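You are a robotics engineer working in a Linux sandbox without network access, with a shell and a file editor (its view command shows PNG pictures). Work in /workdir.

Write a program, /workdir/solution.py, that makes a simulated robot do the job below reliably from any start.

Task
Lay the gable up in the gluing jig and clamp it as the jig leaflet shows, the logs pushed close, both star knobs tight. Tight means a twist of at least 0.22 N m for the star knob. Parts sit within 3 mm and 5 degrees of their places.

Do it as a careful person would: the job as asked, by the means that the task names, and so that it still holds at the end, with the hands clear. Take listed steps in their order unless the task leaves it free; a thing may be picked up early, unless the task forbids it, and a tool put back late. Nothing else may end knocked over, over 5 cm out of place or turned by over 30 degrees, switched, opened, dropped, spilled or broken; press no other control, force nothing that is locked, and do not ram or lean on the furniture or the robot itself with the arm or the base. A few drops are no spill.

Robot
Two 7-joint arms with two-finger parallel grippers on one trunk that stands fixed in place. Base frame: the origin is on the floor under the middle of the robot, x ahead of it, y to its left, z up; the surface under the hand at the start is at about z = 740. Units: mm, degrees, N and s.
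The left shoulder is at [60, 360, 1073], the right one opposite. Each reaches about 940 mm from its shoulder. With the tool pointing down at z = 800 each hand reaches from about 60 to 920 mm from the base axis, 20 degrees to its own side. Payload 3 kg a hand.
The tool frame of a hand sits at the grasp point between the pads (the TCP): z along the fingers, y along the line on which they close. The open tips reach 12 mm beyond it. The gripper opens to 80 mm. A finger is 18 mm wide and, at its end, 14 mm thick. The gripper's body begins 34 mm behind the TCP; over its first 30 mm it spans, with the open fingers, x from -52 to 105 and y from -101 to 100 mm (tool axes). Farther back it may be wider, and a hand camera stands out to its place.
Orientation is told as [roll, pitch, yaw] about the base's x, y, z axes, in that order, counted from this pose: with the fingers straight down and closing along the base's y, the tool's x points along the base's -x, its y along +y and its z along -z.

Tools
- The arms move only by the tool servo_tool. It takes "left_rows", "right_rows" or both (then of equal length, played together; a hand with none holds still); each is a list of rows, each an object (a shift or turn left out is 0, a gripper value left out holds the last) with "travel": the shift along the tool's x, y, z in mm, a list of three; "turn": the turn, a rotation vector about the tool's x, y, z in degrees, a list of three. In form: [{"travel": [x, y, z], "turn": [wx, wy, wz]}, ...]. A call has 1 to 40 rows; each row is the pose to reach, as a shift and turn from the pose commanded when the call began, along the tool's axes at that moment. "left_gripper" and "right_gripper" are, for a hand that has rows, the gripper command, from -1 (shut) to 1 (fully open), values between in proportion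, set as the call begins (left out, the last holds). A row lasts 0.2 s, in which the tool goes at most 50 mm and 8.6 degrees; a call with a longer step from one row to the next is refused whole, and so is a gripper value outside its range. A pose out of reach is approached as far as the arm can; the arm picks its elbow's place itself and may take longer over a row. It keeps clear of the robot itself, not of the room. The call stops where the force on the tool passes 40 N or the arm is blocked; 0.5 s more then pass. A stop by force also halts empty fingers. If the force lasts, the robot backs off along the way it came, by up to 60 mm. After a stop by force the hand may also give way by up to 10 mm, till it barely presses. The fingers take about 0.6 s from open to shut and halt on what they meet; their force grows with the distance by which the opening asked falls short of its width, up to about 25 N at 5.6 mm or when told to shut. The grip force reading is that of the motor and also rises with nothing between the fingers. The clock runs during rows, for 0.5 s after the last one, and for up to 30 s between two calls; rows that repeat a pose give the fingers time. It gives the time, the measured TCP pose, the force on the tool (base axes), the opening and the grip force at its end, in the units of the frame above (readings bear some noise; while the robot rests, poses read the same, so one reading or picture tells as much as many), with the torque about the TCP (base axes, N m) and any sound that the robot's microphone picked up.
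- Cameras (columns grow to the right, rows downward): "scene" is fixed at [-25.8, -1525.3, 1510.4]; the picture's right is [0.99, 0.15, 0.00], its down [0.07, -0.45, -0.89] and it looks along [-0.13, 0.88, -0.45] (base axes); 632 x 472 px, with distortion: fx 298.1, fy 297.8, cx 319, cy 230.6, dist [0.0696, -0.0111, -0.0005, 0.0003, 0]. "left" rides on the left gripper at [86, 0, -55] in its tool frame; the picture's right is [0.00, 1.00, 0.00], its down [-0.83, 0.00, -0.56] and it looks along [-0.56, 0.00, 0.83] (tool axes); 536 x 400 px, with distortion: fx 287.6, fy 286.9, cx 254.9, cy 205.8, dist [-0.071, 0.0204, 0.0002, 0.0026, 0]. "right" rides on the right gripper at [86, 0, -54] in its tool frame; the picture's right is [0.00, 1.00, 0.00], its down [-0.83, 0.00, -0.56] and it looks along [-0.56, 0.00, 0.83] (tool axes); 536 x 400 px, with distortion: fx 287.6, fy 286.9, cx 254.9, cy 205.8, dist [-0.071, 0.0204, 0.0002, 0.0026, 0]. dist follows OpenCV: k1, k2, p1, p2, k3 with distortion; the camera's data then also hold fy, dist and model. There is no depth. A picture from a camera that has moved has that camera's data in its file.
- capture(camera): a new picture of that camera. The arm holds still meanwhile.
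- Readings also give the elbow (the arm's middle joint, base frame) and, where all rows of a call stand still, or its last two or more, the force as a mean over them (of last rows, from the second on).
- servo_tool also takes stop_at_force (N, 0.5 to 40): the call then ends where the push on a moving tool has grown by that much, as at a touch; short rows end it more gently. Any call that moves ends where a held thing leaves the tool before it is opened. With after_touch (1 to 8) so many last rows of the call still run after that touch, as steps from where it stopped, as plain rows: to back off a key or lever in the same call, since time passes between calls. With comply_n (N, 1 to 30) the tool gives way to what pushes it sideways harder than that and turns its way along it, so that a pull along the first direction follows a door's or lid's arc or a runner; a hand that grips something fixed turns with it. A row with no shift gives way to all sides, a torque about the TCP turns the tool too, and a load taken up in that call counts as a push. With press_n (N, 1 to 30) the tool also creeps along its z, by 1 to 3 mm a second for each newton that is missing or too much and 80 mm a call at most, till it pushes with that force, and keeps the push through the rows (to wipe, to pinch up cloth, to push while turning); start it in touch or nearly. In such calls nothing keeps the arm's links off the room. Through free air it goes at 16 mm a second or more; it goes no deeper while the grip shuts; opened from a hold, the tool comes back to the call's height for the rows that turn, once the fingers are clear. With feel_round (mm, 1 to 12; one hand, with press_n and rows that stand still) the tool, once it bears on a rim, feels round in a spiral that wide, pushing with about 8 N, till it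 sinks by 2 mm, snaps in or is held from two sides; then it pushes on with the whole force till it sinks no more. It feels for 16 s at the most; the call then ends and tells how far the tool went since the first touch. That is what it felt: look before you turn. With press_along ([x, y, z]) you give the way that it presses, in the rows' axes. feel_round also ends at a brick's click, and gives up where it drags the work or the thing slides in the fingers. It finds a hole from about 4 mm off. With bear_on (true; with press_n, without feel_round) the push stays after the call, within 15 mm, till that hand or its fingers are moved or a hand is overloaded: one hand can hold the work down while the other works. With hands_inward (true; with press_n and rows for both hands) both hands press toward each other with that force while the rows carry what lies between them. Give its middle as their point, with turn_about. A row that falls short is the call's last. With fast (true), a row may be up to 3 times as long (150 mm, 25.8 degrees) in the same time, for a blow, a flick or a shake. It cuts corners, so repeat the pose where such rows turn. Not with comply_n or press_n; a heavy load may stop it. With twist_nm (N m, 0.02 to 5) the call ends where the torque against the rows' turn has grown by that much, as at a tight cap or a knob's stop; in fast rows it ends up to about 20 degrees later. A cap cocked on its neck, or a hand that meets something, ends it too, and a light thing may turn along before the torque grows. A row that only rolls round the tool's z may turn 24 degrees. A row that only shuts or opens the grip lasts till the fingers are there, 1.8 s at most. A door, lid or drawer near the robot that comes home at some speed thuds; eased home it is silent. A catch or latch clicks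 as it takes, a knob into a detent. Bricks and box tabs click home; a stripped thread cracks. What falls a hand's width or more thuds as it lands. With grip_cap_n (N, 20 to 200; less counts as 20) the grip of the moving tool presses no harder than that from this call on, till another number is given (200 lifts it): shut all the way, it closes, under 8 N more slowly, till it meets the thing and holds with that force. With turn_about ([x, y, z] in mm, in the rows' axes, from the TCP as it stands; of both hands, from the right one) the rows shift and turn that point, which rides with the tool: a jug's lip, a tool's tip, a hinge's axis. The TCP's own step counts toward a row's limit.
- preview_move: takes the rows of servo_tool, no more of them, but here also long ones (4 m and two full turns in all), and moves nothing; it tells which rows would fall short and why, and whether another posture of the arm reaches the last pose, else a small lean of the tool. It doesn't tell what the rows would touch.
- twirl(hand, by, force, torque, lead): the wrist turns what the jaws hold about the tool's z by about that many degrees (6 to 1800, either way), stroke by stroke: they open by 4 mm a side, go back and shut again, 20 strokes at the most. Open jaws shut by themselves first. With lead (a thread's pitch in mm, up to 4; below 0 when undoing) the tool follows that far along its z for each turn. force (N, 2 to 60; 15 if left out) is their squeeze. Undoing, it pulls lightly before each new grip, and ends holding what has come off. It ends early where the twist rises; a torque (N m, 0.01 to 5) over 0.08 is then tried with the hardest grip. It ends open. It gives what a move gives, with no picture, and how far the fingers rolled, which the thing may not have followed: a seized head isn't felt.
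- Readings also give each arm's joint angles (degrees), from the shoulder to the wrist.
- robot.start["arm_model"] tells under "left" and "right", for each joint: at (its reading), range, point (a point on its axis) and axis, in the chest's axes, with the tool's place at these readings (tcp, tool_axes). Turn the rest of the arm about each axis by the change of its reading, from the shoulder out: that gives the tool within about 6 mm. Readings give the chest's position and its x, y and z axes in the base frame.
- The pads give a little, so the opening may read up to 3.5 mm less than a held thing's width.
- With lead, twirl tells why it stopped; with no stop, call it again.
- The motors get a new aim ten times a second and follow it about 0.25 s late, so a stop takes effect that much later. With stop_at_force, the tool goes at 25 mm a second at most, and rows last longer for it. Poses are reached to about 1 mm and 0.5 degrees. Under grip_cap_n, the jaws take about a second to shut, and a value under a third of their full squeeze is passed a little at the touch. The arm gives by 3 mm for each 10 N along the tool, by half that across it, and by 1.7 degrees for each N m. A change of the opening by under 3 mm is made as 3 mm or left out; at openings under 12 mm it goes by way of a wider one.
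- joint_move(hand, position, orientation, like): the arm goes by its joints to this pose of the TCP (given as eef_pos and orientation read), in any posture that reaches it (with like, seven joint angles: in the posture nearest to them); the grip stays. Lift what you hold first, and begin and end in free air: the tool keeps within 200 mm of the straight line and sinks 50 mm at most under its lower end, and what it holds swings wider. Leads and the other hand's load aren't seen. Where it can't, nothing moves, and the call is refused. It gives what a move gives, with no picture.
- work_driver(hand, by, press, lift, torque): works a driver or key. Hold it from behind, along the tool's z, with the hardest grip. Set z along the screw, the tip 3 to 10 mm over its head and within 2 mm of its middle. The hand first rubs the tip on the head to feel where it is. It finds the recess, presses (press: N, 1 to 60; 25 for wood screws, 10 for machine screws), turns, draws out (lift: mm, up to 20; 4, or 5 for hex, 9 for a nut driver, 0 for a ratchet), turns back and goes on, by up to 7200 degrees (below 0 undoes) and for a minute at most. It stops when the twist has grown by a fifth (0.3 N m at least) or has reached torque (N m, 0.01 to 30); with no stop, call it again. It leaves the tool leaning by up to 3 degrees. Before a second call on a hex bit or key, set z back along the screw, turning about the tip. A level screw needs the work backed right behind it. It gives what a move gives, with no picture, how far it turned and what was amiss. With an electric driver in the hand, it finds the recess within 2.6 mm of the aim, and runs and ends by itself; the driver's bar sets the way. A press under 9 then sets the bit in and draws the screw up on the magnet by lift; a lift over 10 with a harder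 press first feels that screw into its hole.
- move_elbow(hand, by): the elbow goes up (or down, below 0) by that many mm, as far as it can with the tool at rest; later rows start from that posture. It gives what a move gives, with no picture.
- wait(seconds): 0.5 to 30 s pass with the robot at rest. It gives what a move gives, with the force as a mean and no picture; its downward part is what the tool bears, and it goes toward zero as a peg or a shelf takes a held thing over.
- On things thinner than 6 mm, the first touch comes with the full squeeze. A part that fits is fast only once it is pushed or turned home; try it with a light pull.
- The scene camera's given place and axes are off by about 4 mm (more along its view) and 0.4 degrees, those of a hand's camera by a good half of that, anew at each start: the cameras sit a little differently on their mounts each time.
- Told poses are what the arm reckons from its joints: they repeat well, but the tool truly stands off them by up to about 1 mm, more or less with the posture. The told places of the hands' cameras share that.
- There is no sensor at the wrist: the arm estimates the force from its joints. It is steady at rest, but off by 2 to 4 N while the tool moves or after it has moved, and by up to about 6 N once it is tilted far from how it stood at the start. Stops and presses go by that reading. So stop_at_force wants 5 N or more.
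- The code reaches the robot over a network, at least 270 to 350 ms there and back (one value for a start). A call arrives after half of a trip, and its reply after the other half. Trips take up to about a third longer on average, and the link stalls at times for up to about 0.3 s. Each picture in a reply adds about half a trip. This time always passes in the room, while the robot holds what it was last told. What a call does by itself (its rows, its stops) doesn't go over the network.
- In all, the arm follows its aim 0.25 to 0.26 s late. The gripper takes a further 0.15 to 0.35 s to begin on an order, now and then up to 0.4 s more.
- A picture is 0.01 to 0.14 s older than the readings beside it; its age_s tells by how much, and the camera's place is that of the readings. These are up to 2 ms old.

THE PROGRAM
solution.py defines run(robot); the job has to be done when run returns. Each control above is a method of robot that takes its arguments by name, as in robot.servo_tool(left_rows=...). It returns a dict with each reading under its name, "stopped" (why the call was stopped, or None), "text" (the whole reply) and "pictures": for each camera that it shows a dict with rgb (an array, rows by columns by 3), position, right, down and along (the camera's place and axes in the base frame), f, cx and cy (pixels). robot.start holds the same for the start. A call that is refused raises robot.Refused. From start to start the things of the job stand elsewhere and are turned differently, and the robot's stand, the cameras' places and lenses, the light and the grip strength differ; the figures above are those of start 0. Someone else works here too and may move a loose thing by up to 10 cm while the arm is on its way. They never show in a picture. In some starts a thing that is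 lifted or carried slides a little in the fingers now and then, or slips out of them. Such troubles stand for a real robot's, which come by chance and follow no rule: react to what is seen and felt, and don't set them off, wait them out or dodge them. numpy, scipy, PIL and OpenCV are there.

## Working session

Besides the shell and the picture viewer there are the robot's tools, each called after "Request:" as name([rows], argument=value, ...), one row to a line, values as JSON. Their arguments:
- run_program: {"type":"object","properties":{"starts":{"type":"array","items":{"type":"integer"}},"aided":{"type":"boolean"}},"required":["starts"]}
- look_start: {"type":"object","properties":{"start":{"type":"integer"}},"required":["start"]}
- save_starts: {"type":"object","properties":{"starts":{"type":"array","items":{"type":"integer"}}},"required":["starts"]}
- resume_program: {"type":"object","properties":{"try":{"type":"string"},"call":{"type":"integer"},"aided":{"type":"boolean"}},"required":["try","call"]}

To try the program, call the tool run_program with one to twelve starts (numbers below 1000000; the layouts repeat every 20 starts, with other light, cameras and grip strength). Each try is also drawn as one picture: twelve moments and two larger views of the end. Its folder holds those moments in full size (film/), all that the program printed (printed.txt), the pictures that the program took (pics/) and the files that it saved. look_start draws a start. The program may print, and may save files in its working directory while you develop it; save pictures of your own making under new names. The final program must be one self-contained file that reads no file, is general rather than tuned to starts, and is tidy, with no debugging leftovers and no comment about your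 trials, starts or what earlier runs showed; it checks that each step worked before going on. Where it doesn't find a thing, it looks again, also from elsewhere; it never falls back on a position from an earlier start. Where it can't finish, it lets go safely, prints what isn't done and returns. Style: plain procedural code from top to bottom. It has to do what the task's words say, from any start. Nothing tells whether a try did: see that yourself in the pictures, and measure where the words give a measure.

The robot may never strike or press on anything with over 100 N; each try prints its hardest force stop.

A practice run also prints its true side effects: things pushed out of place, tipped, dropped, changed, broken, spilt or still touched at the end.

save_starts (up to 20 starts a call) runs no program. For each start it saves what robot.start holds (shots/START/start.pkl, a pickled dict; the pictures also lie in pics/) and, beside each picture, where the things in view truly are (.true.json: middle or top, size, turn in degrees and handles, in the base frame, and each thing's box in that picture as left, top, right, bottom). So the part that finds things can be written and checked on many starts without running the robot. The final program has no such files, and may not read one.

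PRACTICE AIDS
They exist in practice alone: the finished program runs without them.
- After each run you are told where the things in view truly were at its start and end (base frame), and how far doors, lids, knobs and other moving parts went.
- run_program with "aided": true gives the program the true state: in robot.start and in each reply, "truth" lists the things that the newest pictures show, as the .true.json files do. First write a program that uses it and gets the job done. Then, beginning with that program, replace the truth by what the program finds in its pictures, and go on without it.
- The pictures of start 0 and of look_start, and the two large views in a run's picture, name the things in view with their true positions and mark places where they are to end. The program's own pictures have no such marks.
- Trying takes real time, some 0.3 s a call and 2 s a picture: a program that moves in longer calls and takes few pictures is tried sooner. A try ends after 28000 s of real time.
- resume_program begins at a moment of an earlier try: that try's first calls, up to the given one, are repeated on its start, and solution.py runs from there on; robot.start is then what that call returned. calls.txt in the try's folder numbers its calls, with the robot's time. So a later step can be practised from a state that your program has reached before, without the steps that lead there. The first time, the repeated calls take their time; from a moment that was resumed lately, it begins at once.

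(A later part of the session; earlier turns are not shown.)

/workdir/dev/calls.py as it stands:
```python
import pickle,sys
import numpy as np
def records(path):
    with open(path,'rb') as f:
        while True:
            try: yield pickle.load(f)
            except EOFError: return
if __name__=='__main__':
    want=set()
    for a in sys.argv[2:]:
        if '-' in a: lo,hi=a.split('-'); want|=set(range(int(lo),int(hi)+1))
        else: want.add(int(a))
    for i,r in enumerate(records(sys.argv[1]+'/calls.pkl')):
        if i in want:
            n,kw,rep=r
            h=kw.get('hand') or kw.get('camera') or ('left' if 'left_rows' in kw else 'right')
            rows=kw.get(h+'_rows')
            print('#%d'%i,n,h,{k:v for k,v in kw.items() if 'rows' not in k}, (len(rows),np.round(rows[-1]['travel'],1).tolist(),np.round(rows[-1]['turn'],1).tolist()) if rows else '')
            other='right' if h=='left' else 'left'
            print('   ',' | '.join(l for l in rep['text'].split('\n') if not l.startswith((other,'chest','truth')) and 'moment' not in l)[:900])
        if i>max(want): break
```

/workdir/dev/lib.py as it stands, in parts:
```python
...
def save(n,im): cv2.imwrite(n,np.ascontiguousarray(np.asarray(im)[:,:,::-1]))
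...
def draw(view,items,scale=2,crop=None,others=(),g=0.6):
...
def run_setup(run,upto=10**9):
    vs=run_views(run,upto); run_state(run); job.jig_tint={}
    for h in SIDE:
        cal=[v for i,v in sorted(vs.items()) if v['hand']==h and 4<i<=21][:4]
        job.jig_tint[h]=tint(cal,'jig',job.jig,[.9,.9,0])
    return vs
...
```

Request:
run_program(starts=[141,142,145,147,150,152,155,156,157,158], aided=true)

```text
start 141: the program ran to its end; ended at 888 s after 250 calls; force stops 0; side effects: none; picture: runs/015_start141/film.png
truly, at the start (base frame, mm): eaves mitered log middle [625.0, 271.0, 756.0], turned -90.0 degrees; lower mitered log middle [495.0, 287.0, 756.0], turned -90.0 degrees; upper mitered log middle [677.0, 238.0, 756.0], turned 95.0 degrees; peak mitered log middle [553.0, 385.0, 756.0], turned -103.0 degrees; heel spacer middle [726.0, -426.0, 756.0], turned 158.0 degrees; clamping bar middle [480.0, -421.0, 755.0], turned 88.0 degrees; thick washer middle [620.0, -245.0, 758.0], turned -90.0 degrees; heel spacer middle [724.0, -472.0, 756.0], turned -155.0 degrees; clamping bar middle [550.0, -315.0, 755.0], turned -90.0 degrees; thick washer middle [620.0, -315.0, 758.0], turned -90.0 degrees; star knob middle [527.0, -474.0, 759.0], turned -93.0 degrees; star knob middle [762.0, -373.0, 751.0], turned -83.0 degrees; gable stock board middle [600.0, 275.0, 744.0], turned -90.0 degrees; clamp board middle [600.0, -335.0, 751.0], turned -90.0 degrees; gluing jig middle [620.0, -30.0, 771.0], turned -90.0 degrees; jig leaflet middle [875.0, -4.0, 873.0], turned -92.0 degrees
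truly, at the end (base frame, mm): eaves mitered log middle [558.0, -31.0, 768.0], turned -90.0 degrees; lower mitered log middle [577.0, -30.0, 768.0], turned -90.0 degrees; upper mitered log middle [597.0, -30.0, 768.0], turned -90.0 degrees; peak mitered log middle [617.0, -30.0, 768.0], turned -90.0 degrees; clamping bar middle [625.0, 5.0, 781.0], turned 1.0 degrees; thick washer middle [652.0, -65.0, 789.0], turned -75.0 degrees; clamping bar middle [626.0, -65.0, 781.0], turned 1.0 degrees; star knob middle [652.0, 5.0, 801.0], turned 168.0 degrees; star knob middle [652.0, -65.0, 801.0], turned -101.0 degrees
Setback: the eaves log is no longer where it was
The gable is laid up and clamped.

start 142: the program ran to its end; ended at 855 s after 242 calls; force stops 0; side effects: none; picture: runs/015_start142/film.png
truly, at the start (base frame, mm): eaves mitered log middle [525.0, 371.0, 756.0], turned -90.0 degrees; lower mitered log middle [380.0, 452.0, 756.0], turned 92.0 degrees; upper mitered log middle [590.0, 363.0, 756.0], turned -90.0 degrees; peak mitered log middle [461.0, 397.0, 756.0], turned 113.0 degrees; clamping bar middle [356.0, -298.0, 755.0], turned -103.0 degrees; heel spacer middle [568.0, -329.0, 756.0], turned -38.0 degrees; clamping bar middle [450.0, -215.0, 755.0], turned -90.0 degrees; star knob middle [631.0, -195.0, 759.0], turned -45.0 degrees; star knob middle [365.0, -158.0, 759.0], turned 166.0 degrees; gable stock board middle [500.0, 375.0, 744.0], turned -90.0 degrees; jig leaflet middle [780.0, 202.0, 873.0], turned -91.0 degrees; bed leaflet middle [789.0, -350.0, 873.0], turned -90.0 degrees; gluing jig middle [520.0, 70.0, 771.0], turned -90.0 degrees; clamp board middle [500.0, -235.0, 751.0], turned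 -90.0 degrees; doll blanket middle [794.0, 525.0, 761.0], its own corners [[763.0, 525.0, 741.0], [771.0, 426.0, 742.0], [809.0, 457.0, 753.0], [898.0, 642.0, 750.0]], 29% lying open
truly, at the end (base frame, mm): eaves mitered log middle [459.0, 70.0, 768.0], turned -90.0 degrees; lower mitered log middle [479.0, 70.0, 768.0], turned -90.0 degrees; upper mitered log middle [498.0, 70.0, 768.0], turned -90.0 degrees; peak mitered log middle [518.0, 69.0, 768.0], turned -90.0 degrees; heel spacer middle [595.0, 104.0, 768.0], turned -62.0 degrees; clamping bar middle [527.0, 34.0, 781.0], turned 0.0 degrees; thick washer middle [553.0, 34.0, 789.0], turned -75.0 degrees; heel spacer middle [595.0, 34.0, 768.0], turned -5.0 degrees; clamping bar middle [527.0, 104.0, 781.0], turned 0.0 degrees; star knob middle [553.0, 34.0, 801.0], turned -51.0 degrees; star knob middle [554.0, 104.0, 801.0], turned 150.0 degrees
The gable is laid up and clamped.

start 145: the program ran to its end; ended at 1014 s after 288 calls; force stops 0; side effects: none; picture: runs/015_start145/film.png
truly, at the start (base frame, mm): eaves mitered log middle [475.0, 371.0, 756.0], turned -90.0 degrees; lower mitered log middle [314.0, 327.0, 756.0], turned 131.0 degrees; upper mitered log middle [553.0, 314.0, 756.0], turned 90.0 degrees; peak mitered log middle [322.0, 456.0, 756.0], turned -178.0 degrees; heel spacer middle [519.0, -266.0, 756.0], turned -52.0 degrees; clamping bar middle [304.0, -157.0, 755.0], turned 117.0 degrees; thick washer middle [470.0, -145.0, 758.0], turned -90.0 degrees; clamping bar middle [400.0, -215.0, 755.0], turned -90.0 degrees; thick washer middle [470.0, -215.0, 758.0], turned -90.0 degrees; star knob middle [592.0, -283.0, 759.0], turned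 -70.0 degrees; star knob middle [516.0, -348.0, 759.0], turned 1.0 degrees; gluing jig middle [470.0, 70.0, 771.0], turned -90.0 degrees; gable stock board middle [450.0, 375.0, 744.0], turned -90.0 degrees; jig leaflet middle [723.0, 129.0, 873.0], turned -92.0 degrees; clamp board middle [450.0, -235.0, 751.0], turned -90.0 degrees; bed leaflet middle [739.0, -350.0, 873.0], turned -90.0 degrees
truly, at the end (base frame, mm): eaves mitered log middle [409.0, 69.0, 768.0], turned -90.0 degrees; lower mitered log middle [429.0, 69.0, 768.0], turned -90.0 degrees; upper mitered log middle [448.0, 69.0, 768.0], turned -90.0 degrees; peak mitered log middle [468.0, 69.0, 768.0], turned -90.0 degrees; heel spacer middle [545.0, 104.0, 768.0], turned -24.0 degrees; clamping bar middle [477.0, 34.0, 781.0], turned 0.0 degrees; thick washer middle [503.0, 34.0, 789.0], turned -75.0 degrees; heel spacer middle [545.0, 35.0, 768.0], turned 13.0 degrees; clamping bar middle [477.0, 104.0, 781.0], turned 0.0 degrees; star knob middle [503.0, 34.0, 801.0], turned -68.0 degrees; star knob middle [503.0, 104.0, 801.0], turned 17.0 degrees
truly, parts that move: gift box left back ear turns from 90 (shut) to 0 (open) degrees: 0 at the start, 0 to 0 on the way, 0 at the end; gift box left lid wing turns from 90 (shut) to 0 (open) degrees: 0 at the start, 0 to 0 on the way, 0 at the end
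Setback: the eaves log is no longer where it was
The gable is laid up and clamped.

start 147: the program ran to its end; ended at 939 s after 272 calls; force stops 0; side effects: none; picture: runs/015_start147/film.png
truly, at the start (base frame, mm): eaves mitered log middle [558.0, 322.0, 756.0], turned -89.0 degrees; lower mitered log middle [427.0, 336.0, 756.0], turned -89.0 degrees; upper mitered log middle [623.0, 315.0, 756.0], turned -89.0 degrees; peak mitered log middle [489.0, 402.0, 756.0], turned -112.0 degrees; heel spacer middle [412.0, -210.0, 756.0], turned 106.0 degrees; clamping bar middle [635.0, -429.0, 755.0], turned -78.0 degrees; thick washer middle [570.0, -195.0, 758.0], turned -90.0 degrees; clamping bar middle [407.0, -327.0, 755.0], turned 58.0 degrees; thick washer middle [570.0, -265.0, 758.0], turned -90.0 degrees; star knob middle [514.0, -371.0, 759.0], turned 149.0 degrees; star knob middle [668.0, -229.0, 759.0], turned -112.0 degrees; clamp board middle [550.0, -285.0, 751.0], turned -90.0 degrees; gluing jig middle [570.0, 20.0, 771.0], turned -90.0 degrees; gable stock board middle [533.0, 326.0, 744.0], turned -89.0 degrees; doll blanket middle [844.0, 475.0, 761.0], its own corners [[813.0, 475.0, 741.0], [821.0, 376.0, 742.0], [859.0, 407.0, 753.0], [948.0, 592.0, 750.0]], 29% lying open; jig leaflet middle [835.0, 70.0, 873.0], turned -90.0 degrees
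truly, at the end (base frame, mm): eaves mitered log middle [509.0, 20.0, 768.0], turned -90.0 degrees; lower mitered log middle [528.0, 20.0, 768.0], turned 90.0 degrees; upper mitered log middle [548.0, 20.0, 768.0], turned -90.0 degrees; peak mitered log middle [568.0, 20.0, 768.0], turned -90.0 degrees; clamping bar middle [577.0, 54.0, 781.0], turned 0.0 degrees; thick washer middle [602.0, -16.0, 789.0], turned -75.0 degrees; clamping bar middle [577.0, -16.0, 781.0], turned 0.0 degrees; star knob middle [603.0, 54.0, 801.0], turned 142.0 degrees; star knob middle [603.0, -16.0, 801.0], turned -127.0 degrees
Setback: the lower log slipped out of the fingers
Setback: the lower log slipped out of the fingers
The gable is laid up and clamped.

start 150: the program ran to its end; ended at 858 s after 250 calls; force stops 0; side effects: none; picture: runs/015_start150/film.png
truly, at the start (base frame, mm): eaves mitered log middle [625.0, 321.0, 756.0], turned -90.0 degrees; lower mitered log middle [453.0, 321.0, 756.0], turned -117.0 degrees; upper mitered log middle [683.0, 248.0, 756.0], turned 79.0 degrees; peak mitered log middle [560.0, 329.0, 756.0], turned -90.0 degrees; clamping bar middle [463.0, -251.0, 755.0], turned -90.0 degrees; thick washer middle [622.0, -190.0, 758.0], turned -91.0 degrees; heel spacer middle [695.0, -433.0, 753.0], turned 43.0 degrees; clamping bar middle [556.0, -328.0, 755.0], turned -89.0 degrees; thick washer middle [622.0, -260.0, 758.0], turned -91.0 degrees; star knob middle [731.0, -218.0, 759.0], turned -177.0 degrees; star knob middle [565.0, -206.0, 759.0], turned -8.0 degrees; clamp board middle [601.0, -280.0, 751.0], turned -91.0 degrees; bed leaflet middle [889.0, -400.0, 873.0], turned -90.0 degrees;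 gable stock board middle [600.0, 325.0, 744.0], turned -90.0 degrees; gluing jig middle [620.0, 20.0, 771.0], turned -90.0 degrees; jig leaflet middle [873.0, 49.0, 873.0], turned -90.0 degrees
truly, at the end (base frame, mm): eaves mitered log middle [559.0, 20.0, 768.0], turned -90.0 degrees; lower mitered log middle [579.0, 20.0, 768.0], turned -90.0 degrees; upper mitered log middle [598.0, 20.0, 768.0], turned -90.0 degrees; peak mitered log middle [618.0, 19.0, 768.0], turned -90.0 degrees; clamping bar middle [627.0, 55.0, 781.0], turned 0.0 degrees; thick washer middle [653.0, -15.0, 789.0], turned -76.0 degrees; clamping bar middle [627.0, -16.0, 781.0], turned 0.0 degrees; star knob middle [653.0, 55.0, 801.0], turned 164.0 degrees; star knob middle [653.0, -15.0, 801.0], turned -31.0 degrees
truly, parts that move: gift box left lid wing turns from 90 (shut) to 0 (open) degrees: 0 at the start, 0 to 0 on the way, 0 at the end
The gable is laid up and clamped.

start 152: the program ran to its end; ended at 981 s after 291 calls; force stops 0; side effects: none; picture: runs/015_start152/film.png
truly, at the start (base frame, mm): eaves mitered log middle [631.0, 354.0, 756.0], turned -98.0 degrees; lower mitered log middle [490.0, 398.0, 756.0], turned -92.0 degrees; upper mitered log middle [684.0, 366.0, 756.0], turned -92.0 degrees; peak mitered log middle [726.0, 285.0, 756.0], turned 89.0 degrees; heel spacer middle [494.0, -302.0, 756.0], turned -166.0 degrees; clamping bar middle [492.0, -172.0, 755.0], turned -86.0 degrees; thick washer middle [620.0, -145.0, 758.0], turned -90.0 degrees; heel spacer middle [719.0, -185.0, 756.0], turned -106.0 degrees; clamping bar middle [435.0, -294.0, 746.0], turned -88.0 degrees; thick washer middle [620.0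, -215.0, 758.0], turned -90.0 degrees; star knob middle [745.0, -344.0, 759.0], turned 33.0 degrees; star knob middle [632.0, -392.0, 751.0], turned -90.0 degrees; gable stock board middle [595.0, 382.0, 744.0], turned -92.0 degrees; clamp board middle [600.0, -235.0, 751.0], turned -90.0 degrees; gluing jig middle [620.0, 70.0, 771.0], turned -90.0 degrees
truly, at the end (base frame, mm): eaves mitered log middle [560.0, 70.0, 768.0], turned -91.0 degrees; lower mitered log middle [579.0, 70.0, 768.0], turned -91.0 degrees; upper mitered log middle [599.0, 70.0, 768.0], turned -91.0 degrees; peak mitered log middle [618.0, 69.0, 768.0], turned -91.0 degrees; heel spacer middle [695.0, 103.0, 768.0], turned -137.0 degrees; clamping bar middle [627.0, 104.0, 781.0], turned 0.0 degrees; thick washer middle [653.0, 34.0, 789.0], turned -76.0 degrees; heel spacer middle [695.0, 34.0, 768.0], turned -93.0 degrees; clamping bar middle [627.0, 34.0, 781.0], turned 0.0 degrees; star knob middle [654.0, 104.0, 801.0], turned 40.0 degrees; star knob middle [653.0, 34.0, 801.0], turned -89.0 degrees
truly, parts that move: gift box left lid wing turns from 90 (shut) to 0 (open) degrees: 0 at the start, 0 to 0 on the way, 0 at the end; gift box lid turns from 90 (shut) to 0 (open) degrees: 0 at the start, 0 to 0 on the way, 0 at the end; gift box left side turns from 90 (shut) to 0 (open) degrees: 0 at the start, 0 to 0 on the way, 0 at the end
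Setback: the fingers met something beside the peak log
Setback: the fingers met something beside the peak log
Setback: the fingers met something beside the peak log
The gable is laid up and clamped.

start 155: the program ran to its end; ended at 909 s after 255 calls; force stops 0; side effects: none; picture: runs/015_start155/film.png
truly, at the start (base frame, mm): eaves mitered log middle [475.0, 221.0, 756.0], turned -90.0 degrees; upper mitered log middle [540.0, 213.0, 756.0], turned -90.0 degrees; peak mitered log middle [396.0, 276.0, 756.0], turned -37.0 degrees; heel spacer middle [589.0, -411.0, 756.0], turned 78.0 degrees; clamping bar middle [352.0, -389.0, 755.0], turned 92.0 degrees; thick washer middle [459.0, -295.0, 758.0], turned -87.0 degrees; heel spacer middle [538.0, -410.0, 756.0], turned -39.0 degrees; clamping bar middle [393.0, -369.0, 755.0], turned -87.0 degrees; thick washer middle [463.0, -365.0, 758.0], turned -87.0 degrees; star knob middle [474.0, -422.0, 759.0], turned 176.0 degrees; star knob middle [589.0, -467.0, 759.0], turned 158.0 degrees; jig leaflet middle [729.0, -47.0, 873.0], turned -91.0 degrees; gluing jig middle [470.0, -80.0, 771.0], turned -90.0 degrees; gable stock board middle [450.0, 225.0, 744.0], turned -90.0 degrees; clamp board middle [444.0, -386.0, 751.0], turned -87.0 degrees; doll blanket middle [744.0, 375.0, 761.0], its own corners [[713.0, 375.0, 741.0], [721.0, 277.0, 742.0], [759.0, 308.0, 753.0], [848.0, 493.0, 750.0]], 29% lying open
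truly, at the end (base frame, mm): eaves mitered log middle [409.0, -79.0, 768.0], turned -90.0 degrees; lower mitered log middle [429.0, -79.0, 768.0], turned -90.0 degrees; upper mitered log middle [448.0, -79.0, 768.0], turned -90.0 degrees; peak mitered log middle [468.0, -79.0, 768.0], turned -90.0 degrees; clamping bar middle [477.0, -115.0, 781.0], turned 0.0 degrees; thick washer middle [504.0, -113.0, 789.0], turned -74.0 degrees; clamping bar middle [477.0, -44.0, 781.0], turned 0.0 degrees; star knob middle [503.0, -44.0, 801.0], turned -177.0 degrees; star knob middle [503.0, -114.0, 801.0], turned 163.0 degrees
The gable is laid up and clamped.

start 156: the program ran to its end; ended at 933 s after 276 calls; force stops 0; side effects: none; picture: runs/015_start156/film.png
truly, at the start (base frame, mm): eaves mitered log middle [625.0, 271.0, 756.0], turned -90.0 degrees; lower mitered log middle [495.0, 287.0, 756.0], turned -90.0 degrees; upper mitered log middle [690.0, 263.0, 756.0], turned -90.0 degrees; peak mitered log middle [417.0, 277.0, 750.0], turned -108.0 degrees; heel spacer middle [640.0, -401.0, 756.0], turned 98.0 degrees; clamping bar middle [486.0, -281.0, 755.0], turned 92.0 degrees; thick washer middle [626.0, -253.0, 758.0], turned -92.0 degrees; heel spacer middle [689.0, -473.0, 756.0], turned -118.0 degrees; clamping bar middle [552.0, -439.0, 755.0], turned 107.0 degrees; thick washer middle [624.0, -323.0, 758.0], turned -92.0 degrees; star knob middle [691.0, -269.0, 759.0], turned -116.0 degrees; star knob middle [742.0, -413.0, 759.0], turned 40.0 degrees; clamp board middle [603.0, -342.0, 751.0], turned -92.0 degrees; gable stock board middle [600.0, 275.0, 744.0], turned -90.0 degrees; gluing jig middle [620.0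, -30.0, 771.0], turned -90.0 degrees; bed leaflet middle [889.0, -450.0, 873.0], turned -90.0 degrees
truly, at the end (base frame, mm): eaves mitered log middle [560.0, -30.0, 768.0], turned -90.0 degrees; lower mitered log middle [580.0, -31.0, 768.0], turned -90.0 degrees; upper mitered log middle [599.0, -31.0, 768.0], turned -90.0 degrees; peak mitered log middle [619.0, -31.0, 768.0], turned 90.0 degrees; clamping bar middle [628.0, 4.0, 781.0], turned 0.0 degrees; thick washer middle [655.0, -66.0, 789.0], turned -77.0 degrees; clamping bar middle [629.0, -67.0, 781.0], turned 0.0 degrees; star knob middle [654.0, -66.0, 801.0], turned -118.0 degrees; star knob middle [654.0, 4.0, 801.0], turned 36.0 degrees
The gable is laid up and clamped.

start 157: the program ran to its end; ended at 888 s after 246 calls; force stops 0; side effects: none; picture: runs/015_start157/film.png
truly, at the start (base frame, mm): eaves mitered log middle [677.0, 273.0, 756.0], turned -94.0 degrees; lower mitered log middle [509.0, 326.0, 756.0], turned -87.0 degrees; upper mitered log middle [741.0, 261.0, 756.0], turned -94.0 degrees; peak mitered log middle [595.0, 355.0, 756.0], turned -120.0 degrees; heel spacer middle [494.0, -392.0, 753.0], turned -179.0 degrees; clamping bar middle [523.0, -277.0, 755.0], turned 117.0 degrees; thick washer middle [671.0, -251.0, 758.0], turned -90.0 degrees; heel spacer middle [735.0, -440.0, 756.0], turned -42.0 degrees; clamping bar middle [602.0, -321.0, 755.0], turned -90.0 degrees; thick washer middle [672.0, -321.0, 758.0], turned -90.0 degrees; star knob middle [680.0, -386.0, 759.0], turned -103.0 degrees; star knob middle [783.0, -336.0, 759.0], turned -26.0 degrees; gable stock board middle [652.0, 279.0, 744.0], turned -94.0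 degrees; clamp board middle [652.0, -341.0, 751.0], turned -90.0 degrees; gluing jig middle [670.0, -30.0, 771.0], turned -90.0 degrees
truly, at the end (base frame, mm): eaves mitered log middle [608.0, -31.0, 768.0], turned -90.0 degrees; lower mitered log middle [627.0, -31.0, 768.0], turned -90.0 degrees; upper mitered log middle [647.0, -31.0, 768.0], turned -90.0 degrees; peak mitered log middle [666.0, -31.0, 768.0], turned -90.0 degrees; clamping bar middle [675.0, -66.0, 781.0], turned 0.0 degrees; thick washer middle [701.0, -66.0, 789.0], turned -75.0 degrees; clamping bar middle [676.0, 4.0, 781.0], turned 0.0 degrees; star knob middle [702.0, -66.0, 801.0], turned -104.0 degrees; star knob middle [702.0, 4.0, 801.0], turned -30.0 degrees
truly, parts that move: gift box left lid wing turns from 90 (shut) to 0 (open) degrees: 0 at the start, 0 to 0 on the way, 0 at the end; gift box left back ear turns from 90 (shut) to 0 (open) degrees: 0 at the start, 0 to 0 on the way, 0 at the end; gift box left side turns from 90 (shut) to 0 (open) degrees: 0 at the start, 0 to 0 on the way, 0 at the end; gift box left front ear turns from 90 (shut) to 0 (open) degrees: -0 at the start, -0 to -0 on the way, -0 at the end
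The gable is laid up and clamped.

start 158: the program ran to its end; ended at 1012 s after 310 calls; force stops 0; side effects: none; picture: runs/015_start158/film.png
truly, at the start (base frame, mm): eaves mitered log middle [617.0, 323.0, 756.0], turned -91.0 degrees; lower mitered log middle [480.0, 381.0, 756.0], turned 83.0 degrees; upper mitered log middle [670.0, 278.0, 756.0], turned 95.0 degrees; peak mitered log middle [532.0, 373.0, 756.0], turned 92.0 degrees; heel spacer middle [521.0, -377.0, 756.0], turned 129.0 degrees; clamping bar middle [490.0, -265.0, 755.0], turned -90.0 degrees; thick washer middle [620.0, -195.0, 758.0], turned -90.0 degrees; heel spacer middle [627.0, -439.0, 752.0], turned 84.0 degrees; clamping bar middle [550.0, -265.0, 755.0], turned -90.0 degrees; thick washer middle [620.0, -265.0, 758.0], turned -90.0 degrees; star knob middle [671.0, -380.0, 759.0], turned -76.0 degrees; star knob middle [668.0, -270.0, 759.0], turned 4.0 degrees; gable stock board middle [592.0, 328.0, 744.0], turned -91.0 degrees; clamp board middle [600.0, -285.0, 751.0], turned -90.0 degrees; gluing jig middle [620.0, 20.0, 771.0], turned -90.0 degrees; bed leaflet middle [889.0, -400.0, 873.0], turned -90.0 degrees
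truly, at the end (base frame, mm): eaves mitered log middle [560.0, 21.0, 768.0], turned -90.0 degrees; lower mitered log middle [579.0, 20.0, 768.0], turned -90.0 degrees; upper mitered log middle [599.0, 20.0, 768.0], turned -90.0 degrees; peak mitered log middle [618.0, 20.0, 768.0], turned -90.0 degrees; clamping bar middle [628.0, 54.0, 781.0], turned 0.0 degrees; thick washer middle [654.0, -15.0, 789.0], turned -75.0 degrees; clamping bar middle [628.0, -15.0, 781.0], turned 0.0 degrees; star knob middle [654.0, -15.0, 801.0], turned -82.0 degrees; star knob middle [654.0, 55.0, 801.0], turned 1.0 degrees
Setback: the peak log slipped out of the fingers
Setback: the peak log slipped out of the fingers
Setback: the peak log slipped out of the fingers
Setback: the eaves log slipped out of the fingers
The gable is laid up and clamped.
```

```bash
cd /workdir; for s in 152 158; do echo == $s; grep -v "     fit\|  jig \|CHECK" runs/015_start$s/trace.txt | sed -n 4,34p | cut -c1-230; done
```

```text
== 152
  62 #28   loose eaves [631,356,758,0,0,-98] 0.74 | lower [491,399,757,0,0,-92] 0.92 | upper [685,367,758,0,0,-92] 0.66 | peak [727,286,758,0,0,89] 0.51
  77 #30 grasp peak log left [726.5, 286.2, 766.1, -0.1, 0.1, 88.6] open 33.5 cost 3.61 
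  79 #32    stop servo_tool [726.9, 286.4, 783.9] F [1.0, -0.2, -0.9] w 34.0 stopped in row 5 (left hand): the force on the tool changed by as much as was asked; the commanded pose now li []
  80 #32 MISHAP in take the fingers met something beside the peak log
  96 #42   loose eaves [631,355,758,0,0,-98] 0.78 | lower [491,399,757,0,0,-92] 0.95 | upper [685,367,758,0,0,-92] 0.67 | peak [727,286,758,0,0,89] 0.45
 110 #44 grasp peak log left [726.7, 286.3, 766.1, 0.1, 0.1, -90.9] open 33.5 cost 6.02 
 112 #46    stop servo_tool [727.4, 286.0, 777.0] F [0.9, 0.4, 0.5] w 34.0 stopped in row 8 (left hand): the force on the tool changed by as much as was asked; the commanded pose now li []
 114 #46 MISHAP in take the fingers met something beside the peak log
 130 #56   loose eaves [631,355,758,0,0,-98] 0.80 | lower [491,399,757,0,0,-92] 0.91 | upper [685,367,758,0,0,-92] 0.66 | peak [727,286,758,0,0,89] 0.36
 146 #60 closer peak log [726.7, 286.3, 757.0, -0.1, -0.1, 88.9] 0.6 [([726.0, 285.0, 756.0], 89.0, 0)]
 146 #60 grasp peak log left [726.4, 271.3, 765.0, -0.1, -0.1, 88.9] open 33.5 cost 9.63 
 152 #62 grasp peak log left [726.3, 271.4, 765.1, -0.1, -0.2, 88.9] open 33.5 cost 9.57 
 154 #64    stop servo_tool [726.3, 271.5, 770.4] F [0.3, 0.8, 0.0] w 34.0 stopped in row 11 (left hand): the force on the tool changed by as much as was asked; the commanded pose now l []
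 157 #64 MISHAP in take the fingers met something beside the peak log
 173 #74   loose eaves [631,355,758,0,0,-98] 0.80 | lower [491,399,757,0,0,-92] 0.93 | upper [685,367,758,0,0,-92] 0.65 | peak [727,286,758,0,0,89] 0.33
 187 #78 closer peak log [726.7, 286.3, 757.3, -0.1, -0.0, 88.9] 0.58 [([726.0, 285.0, 756.0], 89.0, 0)]
 187 #78 grasp peak log left [726.4, 271.3, 765.3, 0.1, 0.0, -91.1] open 33.5 cost 11.87 
 193 #80 grasp peak log left [726.4, 271.1, 765.0, 0.1, 0.0, -91.1] open 33.5 cost 11.87 
 202 #84 TOOK peak log [14.9, 0.0, 7.8, 180.0, 0.1, 0.0] w 18.5
 208 #86 held [14.9, -0.2, 8.2, -180.0, -0.3, -0.1] world [597.7, 71.0, 836.1, 0.2, 0.8, -90.0] [([597.0, 70.0, 836.0], -90.0, 0)]
 241 #99 grasp upper log left [685.9, 392.0, 765.8, 0.0, 0.2, -92.3] open 33.5 cost 2.27 
 249 #103 TOOK upper log [-25.0, 0.0, 7.6, 180.0, -0.3, 180.0] w 18.5
 252 #105 held [-25.2, 0.5, 8.4, 179.9, 0.9, -179.8] world [578.1, 70.9, 836.5, 0.0, -1.1, -90.3] [([577.0, 71.0, 836.0], -91.0, 0)]
 280 #118 grasp lower log left [491.3, 408.8, 765.1, -0.0, -0.0, -92.2] open 33.5 cost 1.36 
 288 #122 TOOK lower log [-10.4, 0.0, 7.7, 180.0, -0.2, 180.0] w 18.5
 291 #124 held [-10.4, 0.5, 11.7, -180.0, -2.0, -179.9] world [558.3, 70.8, 831.8, 0.1, 2.0, -89.9] [([557.0, 70.0, 832.0], -90.0, 2)]
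 320 #137 grasp eaves log left [635.3, 384.9, 765.7, 0.2, 0.2, -97.5] open 33.5 cost 1.27 
 328 #141 TOOK eaves log [-29.5, 0.0, 8.5, -180.0, 0.2, -180.0] w 18.5
 331 #143 held [-29.5, 0.3, 9.9, 180.0, 0.5, -179.8] world [539.8, 70.2, 836.0, -0.1, -0.4, -89.9] [([539.0, 70.0, 836.0], -90.0, 1)]
 372 #163   loose bar [492,-172,755,0,0,-86] 0.90 | bar [436,-294,746,0,0,-88] 0.74 | washer [620,-215,759,0,0,1] 0.86 | washer [620,-145,759,0,0,0] 0.82 | spacer [495,-302,757,0,0,0] 0.84 | spacer [719,-185,757,0,0,1] 0.73 | knob
 387 #165 grasp spacer right [492.8, -301.5, 764.6, 0.0, -12.1, 0.4] open 40.1 cost 2.86 
== 158
  64 #28   loose eaves [616,324,757,0,0,-91] 0.80 | lower [481,382,757,0,0,83] 0.87 | upper [670,279,757,0,0,96] 0.61 | peak [532,373,757,0,0,92] 0.53
  78 #30 grasp peak log left [532.3, 373.1, 764.8, 0.2, -0.1, 91.9] open 33.5 cost 1.28 
  86 #34 TOOK peak log [-0.3, 0.0, 8.6, 180.0, -0.2, 180.0] w 18.6
  86 #35    stop servo_tool [539.3, 332.7, 845.8] F [-0.8, 0.5, -1.6] w 0.0 stopped in row 7 (left hand): the held thing left the tool; the commanded pose is now the measured one []
  88 #35 MISHAP in put the peak log slipped out of the fingers
 100 #43   loose eaves [617,324,757,0,0,-91] 0.81 | lower [480,382,757,0,0,83] 0.85 | upper [670,279,757,0,0,96] 0.63 | peak [535,358,757,0,0,78] 0.53
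 113 #45 grasp peak log left [534.5, 357.7, 765.1, -0.1, -0.1, 78.3] open 33.5 cost 1.2 
 122 #49 TOOK peak log [-0.2, 0.0, 7.9, -180.0, -0.0, -180.0] w 18.6
 122 #50    stop servo_tool [538.5, 334.0, 845.0] F [-1.6, -1.0, -1.8] w 0.0 stopped in row 6 (left hand): the held thing left the tool; the commanded pose is now the measured one []
 123 #50 MISHAP in put the peak log slipped out of the fingers
 136 #58   loose eaves [616,324,758,0,0,-91] 0.76 | lower [480,382,757,0,0,83] 0.84 | upper [670,279,758,0,0,96] 0.61 | peak [536,358,757,0,0,77] 0.51
 148 #60 grasp peak log left [535.6, 357.5, 765.3, -0.1, -0.1, 76.9] open 33.5 cost 1.2 
 156 #64 TOOK peak log [-0.1, 0.0, 7.8, 180.0, 0.0, 180.0] w 18.6
 156 #65    stop servo_tool [536.1, 354.7, 845.0] F [-1.4, -0.5, -3.5] w 0.0 stopped in row 4 (left hand): the held thing left the tool; the commanded pose is now the measured one []
 158 #65 MISHAP in put the peak log slipped out of the fingers
 171 #73   loose eaves [616,324,758,0,0,-91] 0.76 | lower [481,382,757,0,0,83] 0.87 | upper [670,279,758,0,0,96] 0.57 | peak [535,358,757,0,0,77] 0.53
 183 #75 grasp peak log left [535.1, 357.7, 765.0, 0.1, -0.0, 76.7] open 33.5 cost 1.19 
 191 #79 TOOK peak log [0.0, 0.0, 8.3, 180.0, -0.3, 180.0] w 18.6
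 197 #81 held [-0.1, 0.2, 8.5, 180.0, 0.2, -179.8] world [595.7, 20.9, 836.4, -0.0, -0.4, -89.8] [([595.0, 21.0, 836.0], -90.0, 0)]
 226 #94 grasp upper log left [669.7, 278.8, 765.7, -0.0, 0.0, 95.4] open 33.5 cost 1.82 
 234 #98 TOOK upper log [-0.3, 0.0, 8.0, 180.0, -0.0, 180.0] w 18.6
 241 #100 held [-0.4, -0.1, 13.0, -180.0, 0.5, 179.9] world [576.7, 21.8, 832.1, -0.3, -0.7, -89.6] [([576.0, 21.0, 832.0], -90.0, 1)]
 269 #113 grasp lower log left [479.3, 371.9, 764.2, 0.0, -0.2, 82.8] open 33.5 cost 1.26 
 277 #117 TOOK lower log [-10.1, 0.0, 7.3, 180.0, -0.1, 180.0] w 18.6
 283 #119 held [-10.1, 0.0, 8.6, -179.9, -0.4, -180.0] world [557.5, 20.8, 836.6, 0.2, 0.3, -89.8] [([557.0, 21.0, 838.0], -90.0, 0)]
 312 #132 grasp eaves log left [617.0, 353.8, 765.4, 0.5, -0.0, -90.9] open 33.5 cost 1.28 
 320 #136 TOOK eaves log [-30.4, 0.0, 8.4, -180.0, 0.0, -180.0] w 18.6
 320 #137    stop servo_tool [578.9, 209.1, 845.1] F [-0.7, -0.8, -1.2] w 0.0 stopped in row 7 (left hand): the held thing left the tool; the commanded pose is now the measured one []
 322 #137 MISHAP in put the eaves log slipped out of the fingers
 335 #145   loose eaves [608,245,764,3,-3,-101] 0.60
 345 #149 closer eaves log [608.2, 245.1, 762.6, 1.1, -2.8, -101.0] 0.66 [([608.0, 245.0, 763.0], -101.0, 3)]
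```

```bash
cd /workdir && for s in 141 145 147; do echo == $s; grep -v "  jig \|CHECK" runs/015_start$s/trace.txt | grep -B4 -A3 MISHAP | cut -c1-230; done
```

```text
== 141
 200 #85      fit jig 1 0.52 moved [-0.3, -0.1, 0.1]
 200 #85      fit lower log 1 0.66 moved [0.1, 0.0, -0.1]
 200 #85      fit lower log 1 0.66 moved [0.1, 0.0, -0.1]
 205 #87      fit eaves log 1 0.04 moved [0.4, 0.4, 0.0]
 205 #87 MISHAP in take the eaves log is no longer where it was
 221 #97   loose eaves [713,279,759,1,0,-91] 0.68
 231 #99      fit eaves log 1 0.94 moved [0.3, 0.2, -0.8]
 231 #99 grasp eaves log left [713.1, 309.3, 766.2, 1.1, -0.1, -90.6] open 33.5 cost 3.52 
== 145
 209 #86      fit jig 1 0.52 moved [-0.2, -0.1, 0.1]
 209 #86      fit lower log 1 0.65 moved [0.0, -0.2, -0.1]
 209 #86      fit lower log 1 0.65 moved [0.0, -0.2, -0.1]
 220 #89      fit eaves log 1 0.05 moved [1.0, -0.1, 0.0]
 220 #89 MISHAP in take the eaves log is no longer where it was
 236 #99   loose eaves [557,391,757,0,0,-90] 0.58
 245 #101      fit eaves log 1 0.91 moved [0.8, -0.4, -1.1]
 245 #101 grasp eaves log left [557.6, 420.9, 764.7, 0.3, -0.0, -90.0] open 33.5 cost 3.43 
== 147
 159 #68      fit lower log 1 0.9 moved [-0.1, -0.3, -0.4]
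 159 #68 grasp lower log left [427.8, 345.6, 765.0, -0.0, -0.1, -89.2] open 33.5 cost 1.34 
 168 #72 TOOK lower log [-10.1, 0.0, 8.9, -180.0, 0.2, -180.0] w 18.7
 168 #73    stop servo_tool [483.1, 124.1, 845.4] F [1.0, -0.1, -0.1] w 0.0 stopped in row 10 (left hand): the held thing left the tool; the commanded pose is now the measured one []
 170 #73 MISHAP in put the lower log slipped out of the fingers
 184 #81   loose eaves [558,322,758,0,0,-89] 0.76 | lower [446,190,757,0,0,70] 0.54
 194 #83      fit lower log 1 0.89 moved [-0.3, 0.9, -0.3]
 194 #83 grasp lower log left [442.0, 180.7, 765.5, 0.2, -0.1, 69.7] open 33.5 cost 1.83 
 202 #87 TOOK lower log [-10.0, 0.0, 7.7, -180.0, 0.1, -180.0] w 18.7
 202 #88    stop servo_tool [441.7, 180.6, 843.0] F [1.3, 1.2, -2.3] w 0.0 stopped in row 3 (left hand): the held thing left the tool; the commanded pose is now the measured one []
 204 #88 MISHAP in put the lower log slipped out of the fingers
 216 #96   loose eaves [558,322,758,0,0,-89] 0.79 | lower [438,182,757,0,0,85] 0.64
 226 #98      fit lower log 1 0.9 moved [-0.7, 0.5, -0.5]
 226 #98 grasp lower log left [436.3, 172.7, 765.5, 0.1, -0.1, 84.7] open 33.5 cost 3.26 
```

```bash
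cd /workdir && export OMP_NUM_THREADS=1 && python - <<'E'
exec(open('dev/lib.py').read())
vs=run_setup('runs/015_start152',100)
last={}
for i,v in sorted(vs.items()):
    for t in v['truth'] or []:
        if any(w in t['name'] for w in ('leaflet','blanket','gift box')) and 'centre' in t and last.get(t['name'])!=t['centre']:
            last[t['name']]=t['centre']; print(i,t['name'],t['centre'],t.get('yaw'),t.get('size'))
ks=sorted(vs); print(ks)
save('dev/o.png',np.vstack([np.hstack([draw(vs[k],[],scale=1) for k in r]) for r in ((24,30),(44,80))]))
E
```

```text
3 jig leaflet [875.0, 106.0, 873.0] -90.0 [420.0, 193.0, 265.0]
22 doll blanket [894.0, 525.0, 761.0] None None
36 jig leaflet [876.0, 106.0, 873.0] -91.0 [420.0, 193.0, 265.0]
50 jig leaflet [878.0, 105.0, 873.0] -91.0 [420.0, 193.0, 265.0]
68 jig leaflet [880.0, 105.0, 873.0] -91.0 [420.0, 193.0, 265.0]
86 jig leaflet [882.0, 104.0, 873.0] -92.0 [420.0, 193.0, 265.0]
[3, 5, 7, 9, 11, 14, 16, 18, 20, 22, 24, 26, 28, 30, 36, 38, 40, 42, 44, 50, 52, 54, 56, 58, 60, 62, 68, 70, 72, 74, 76, 78, 80, 86, 97, 99]
```

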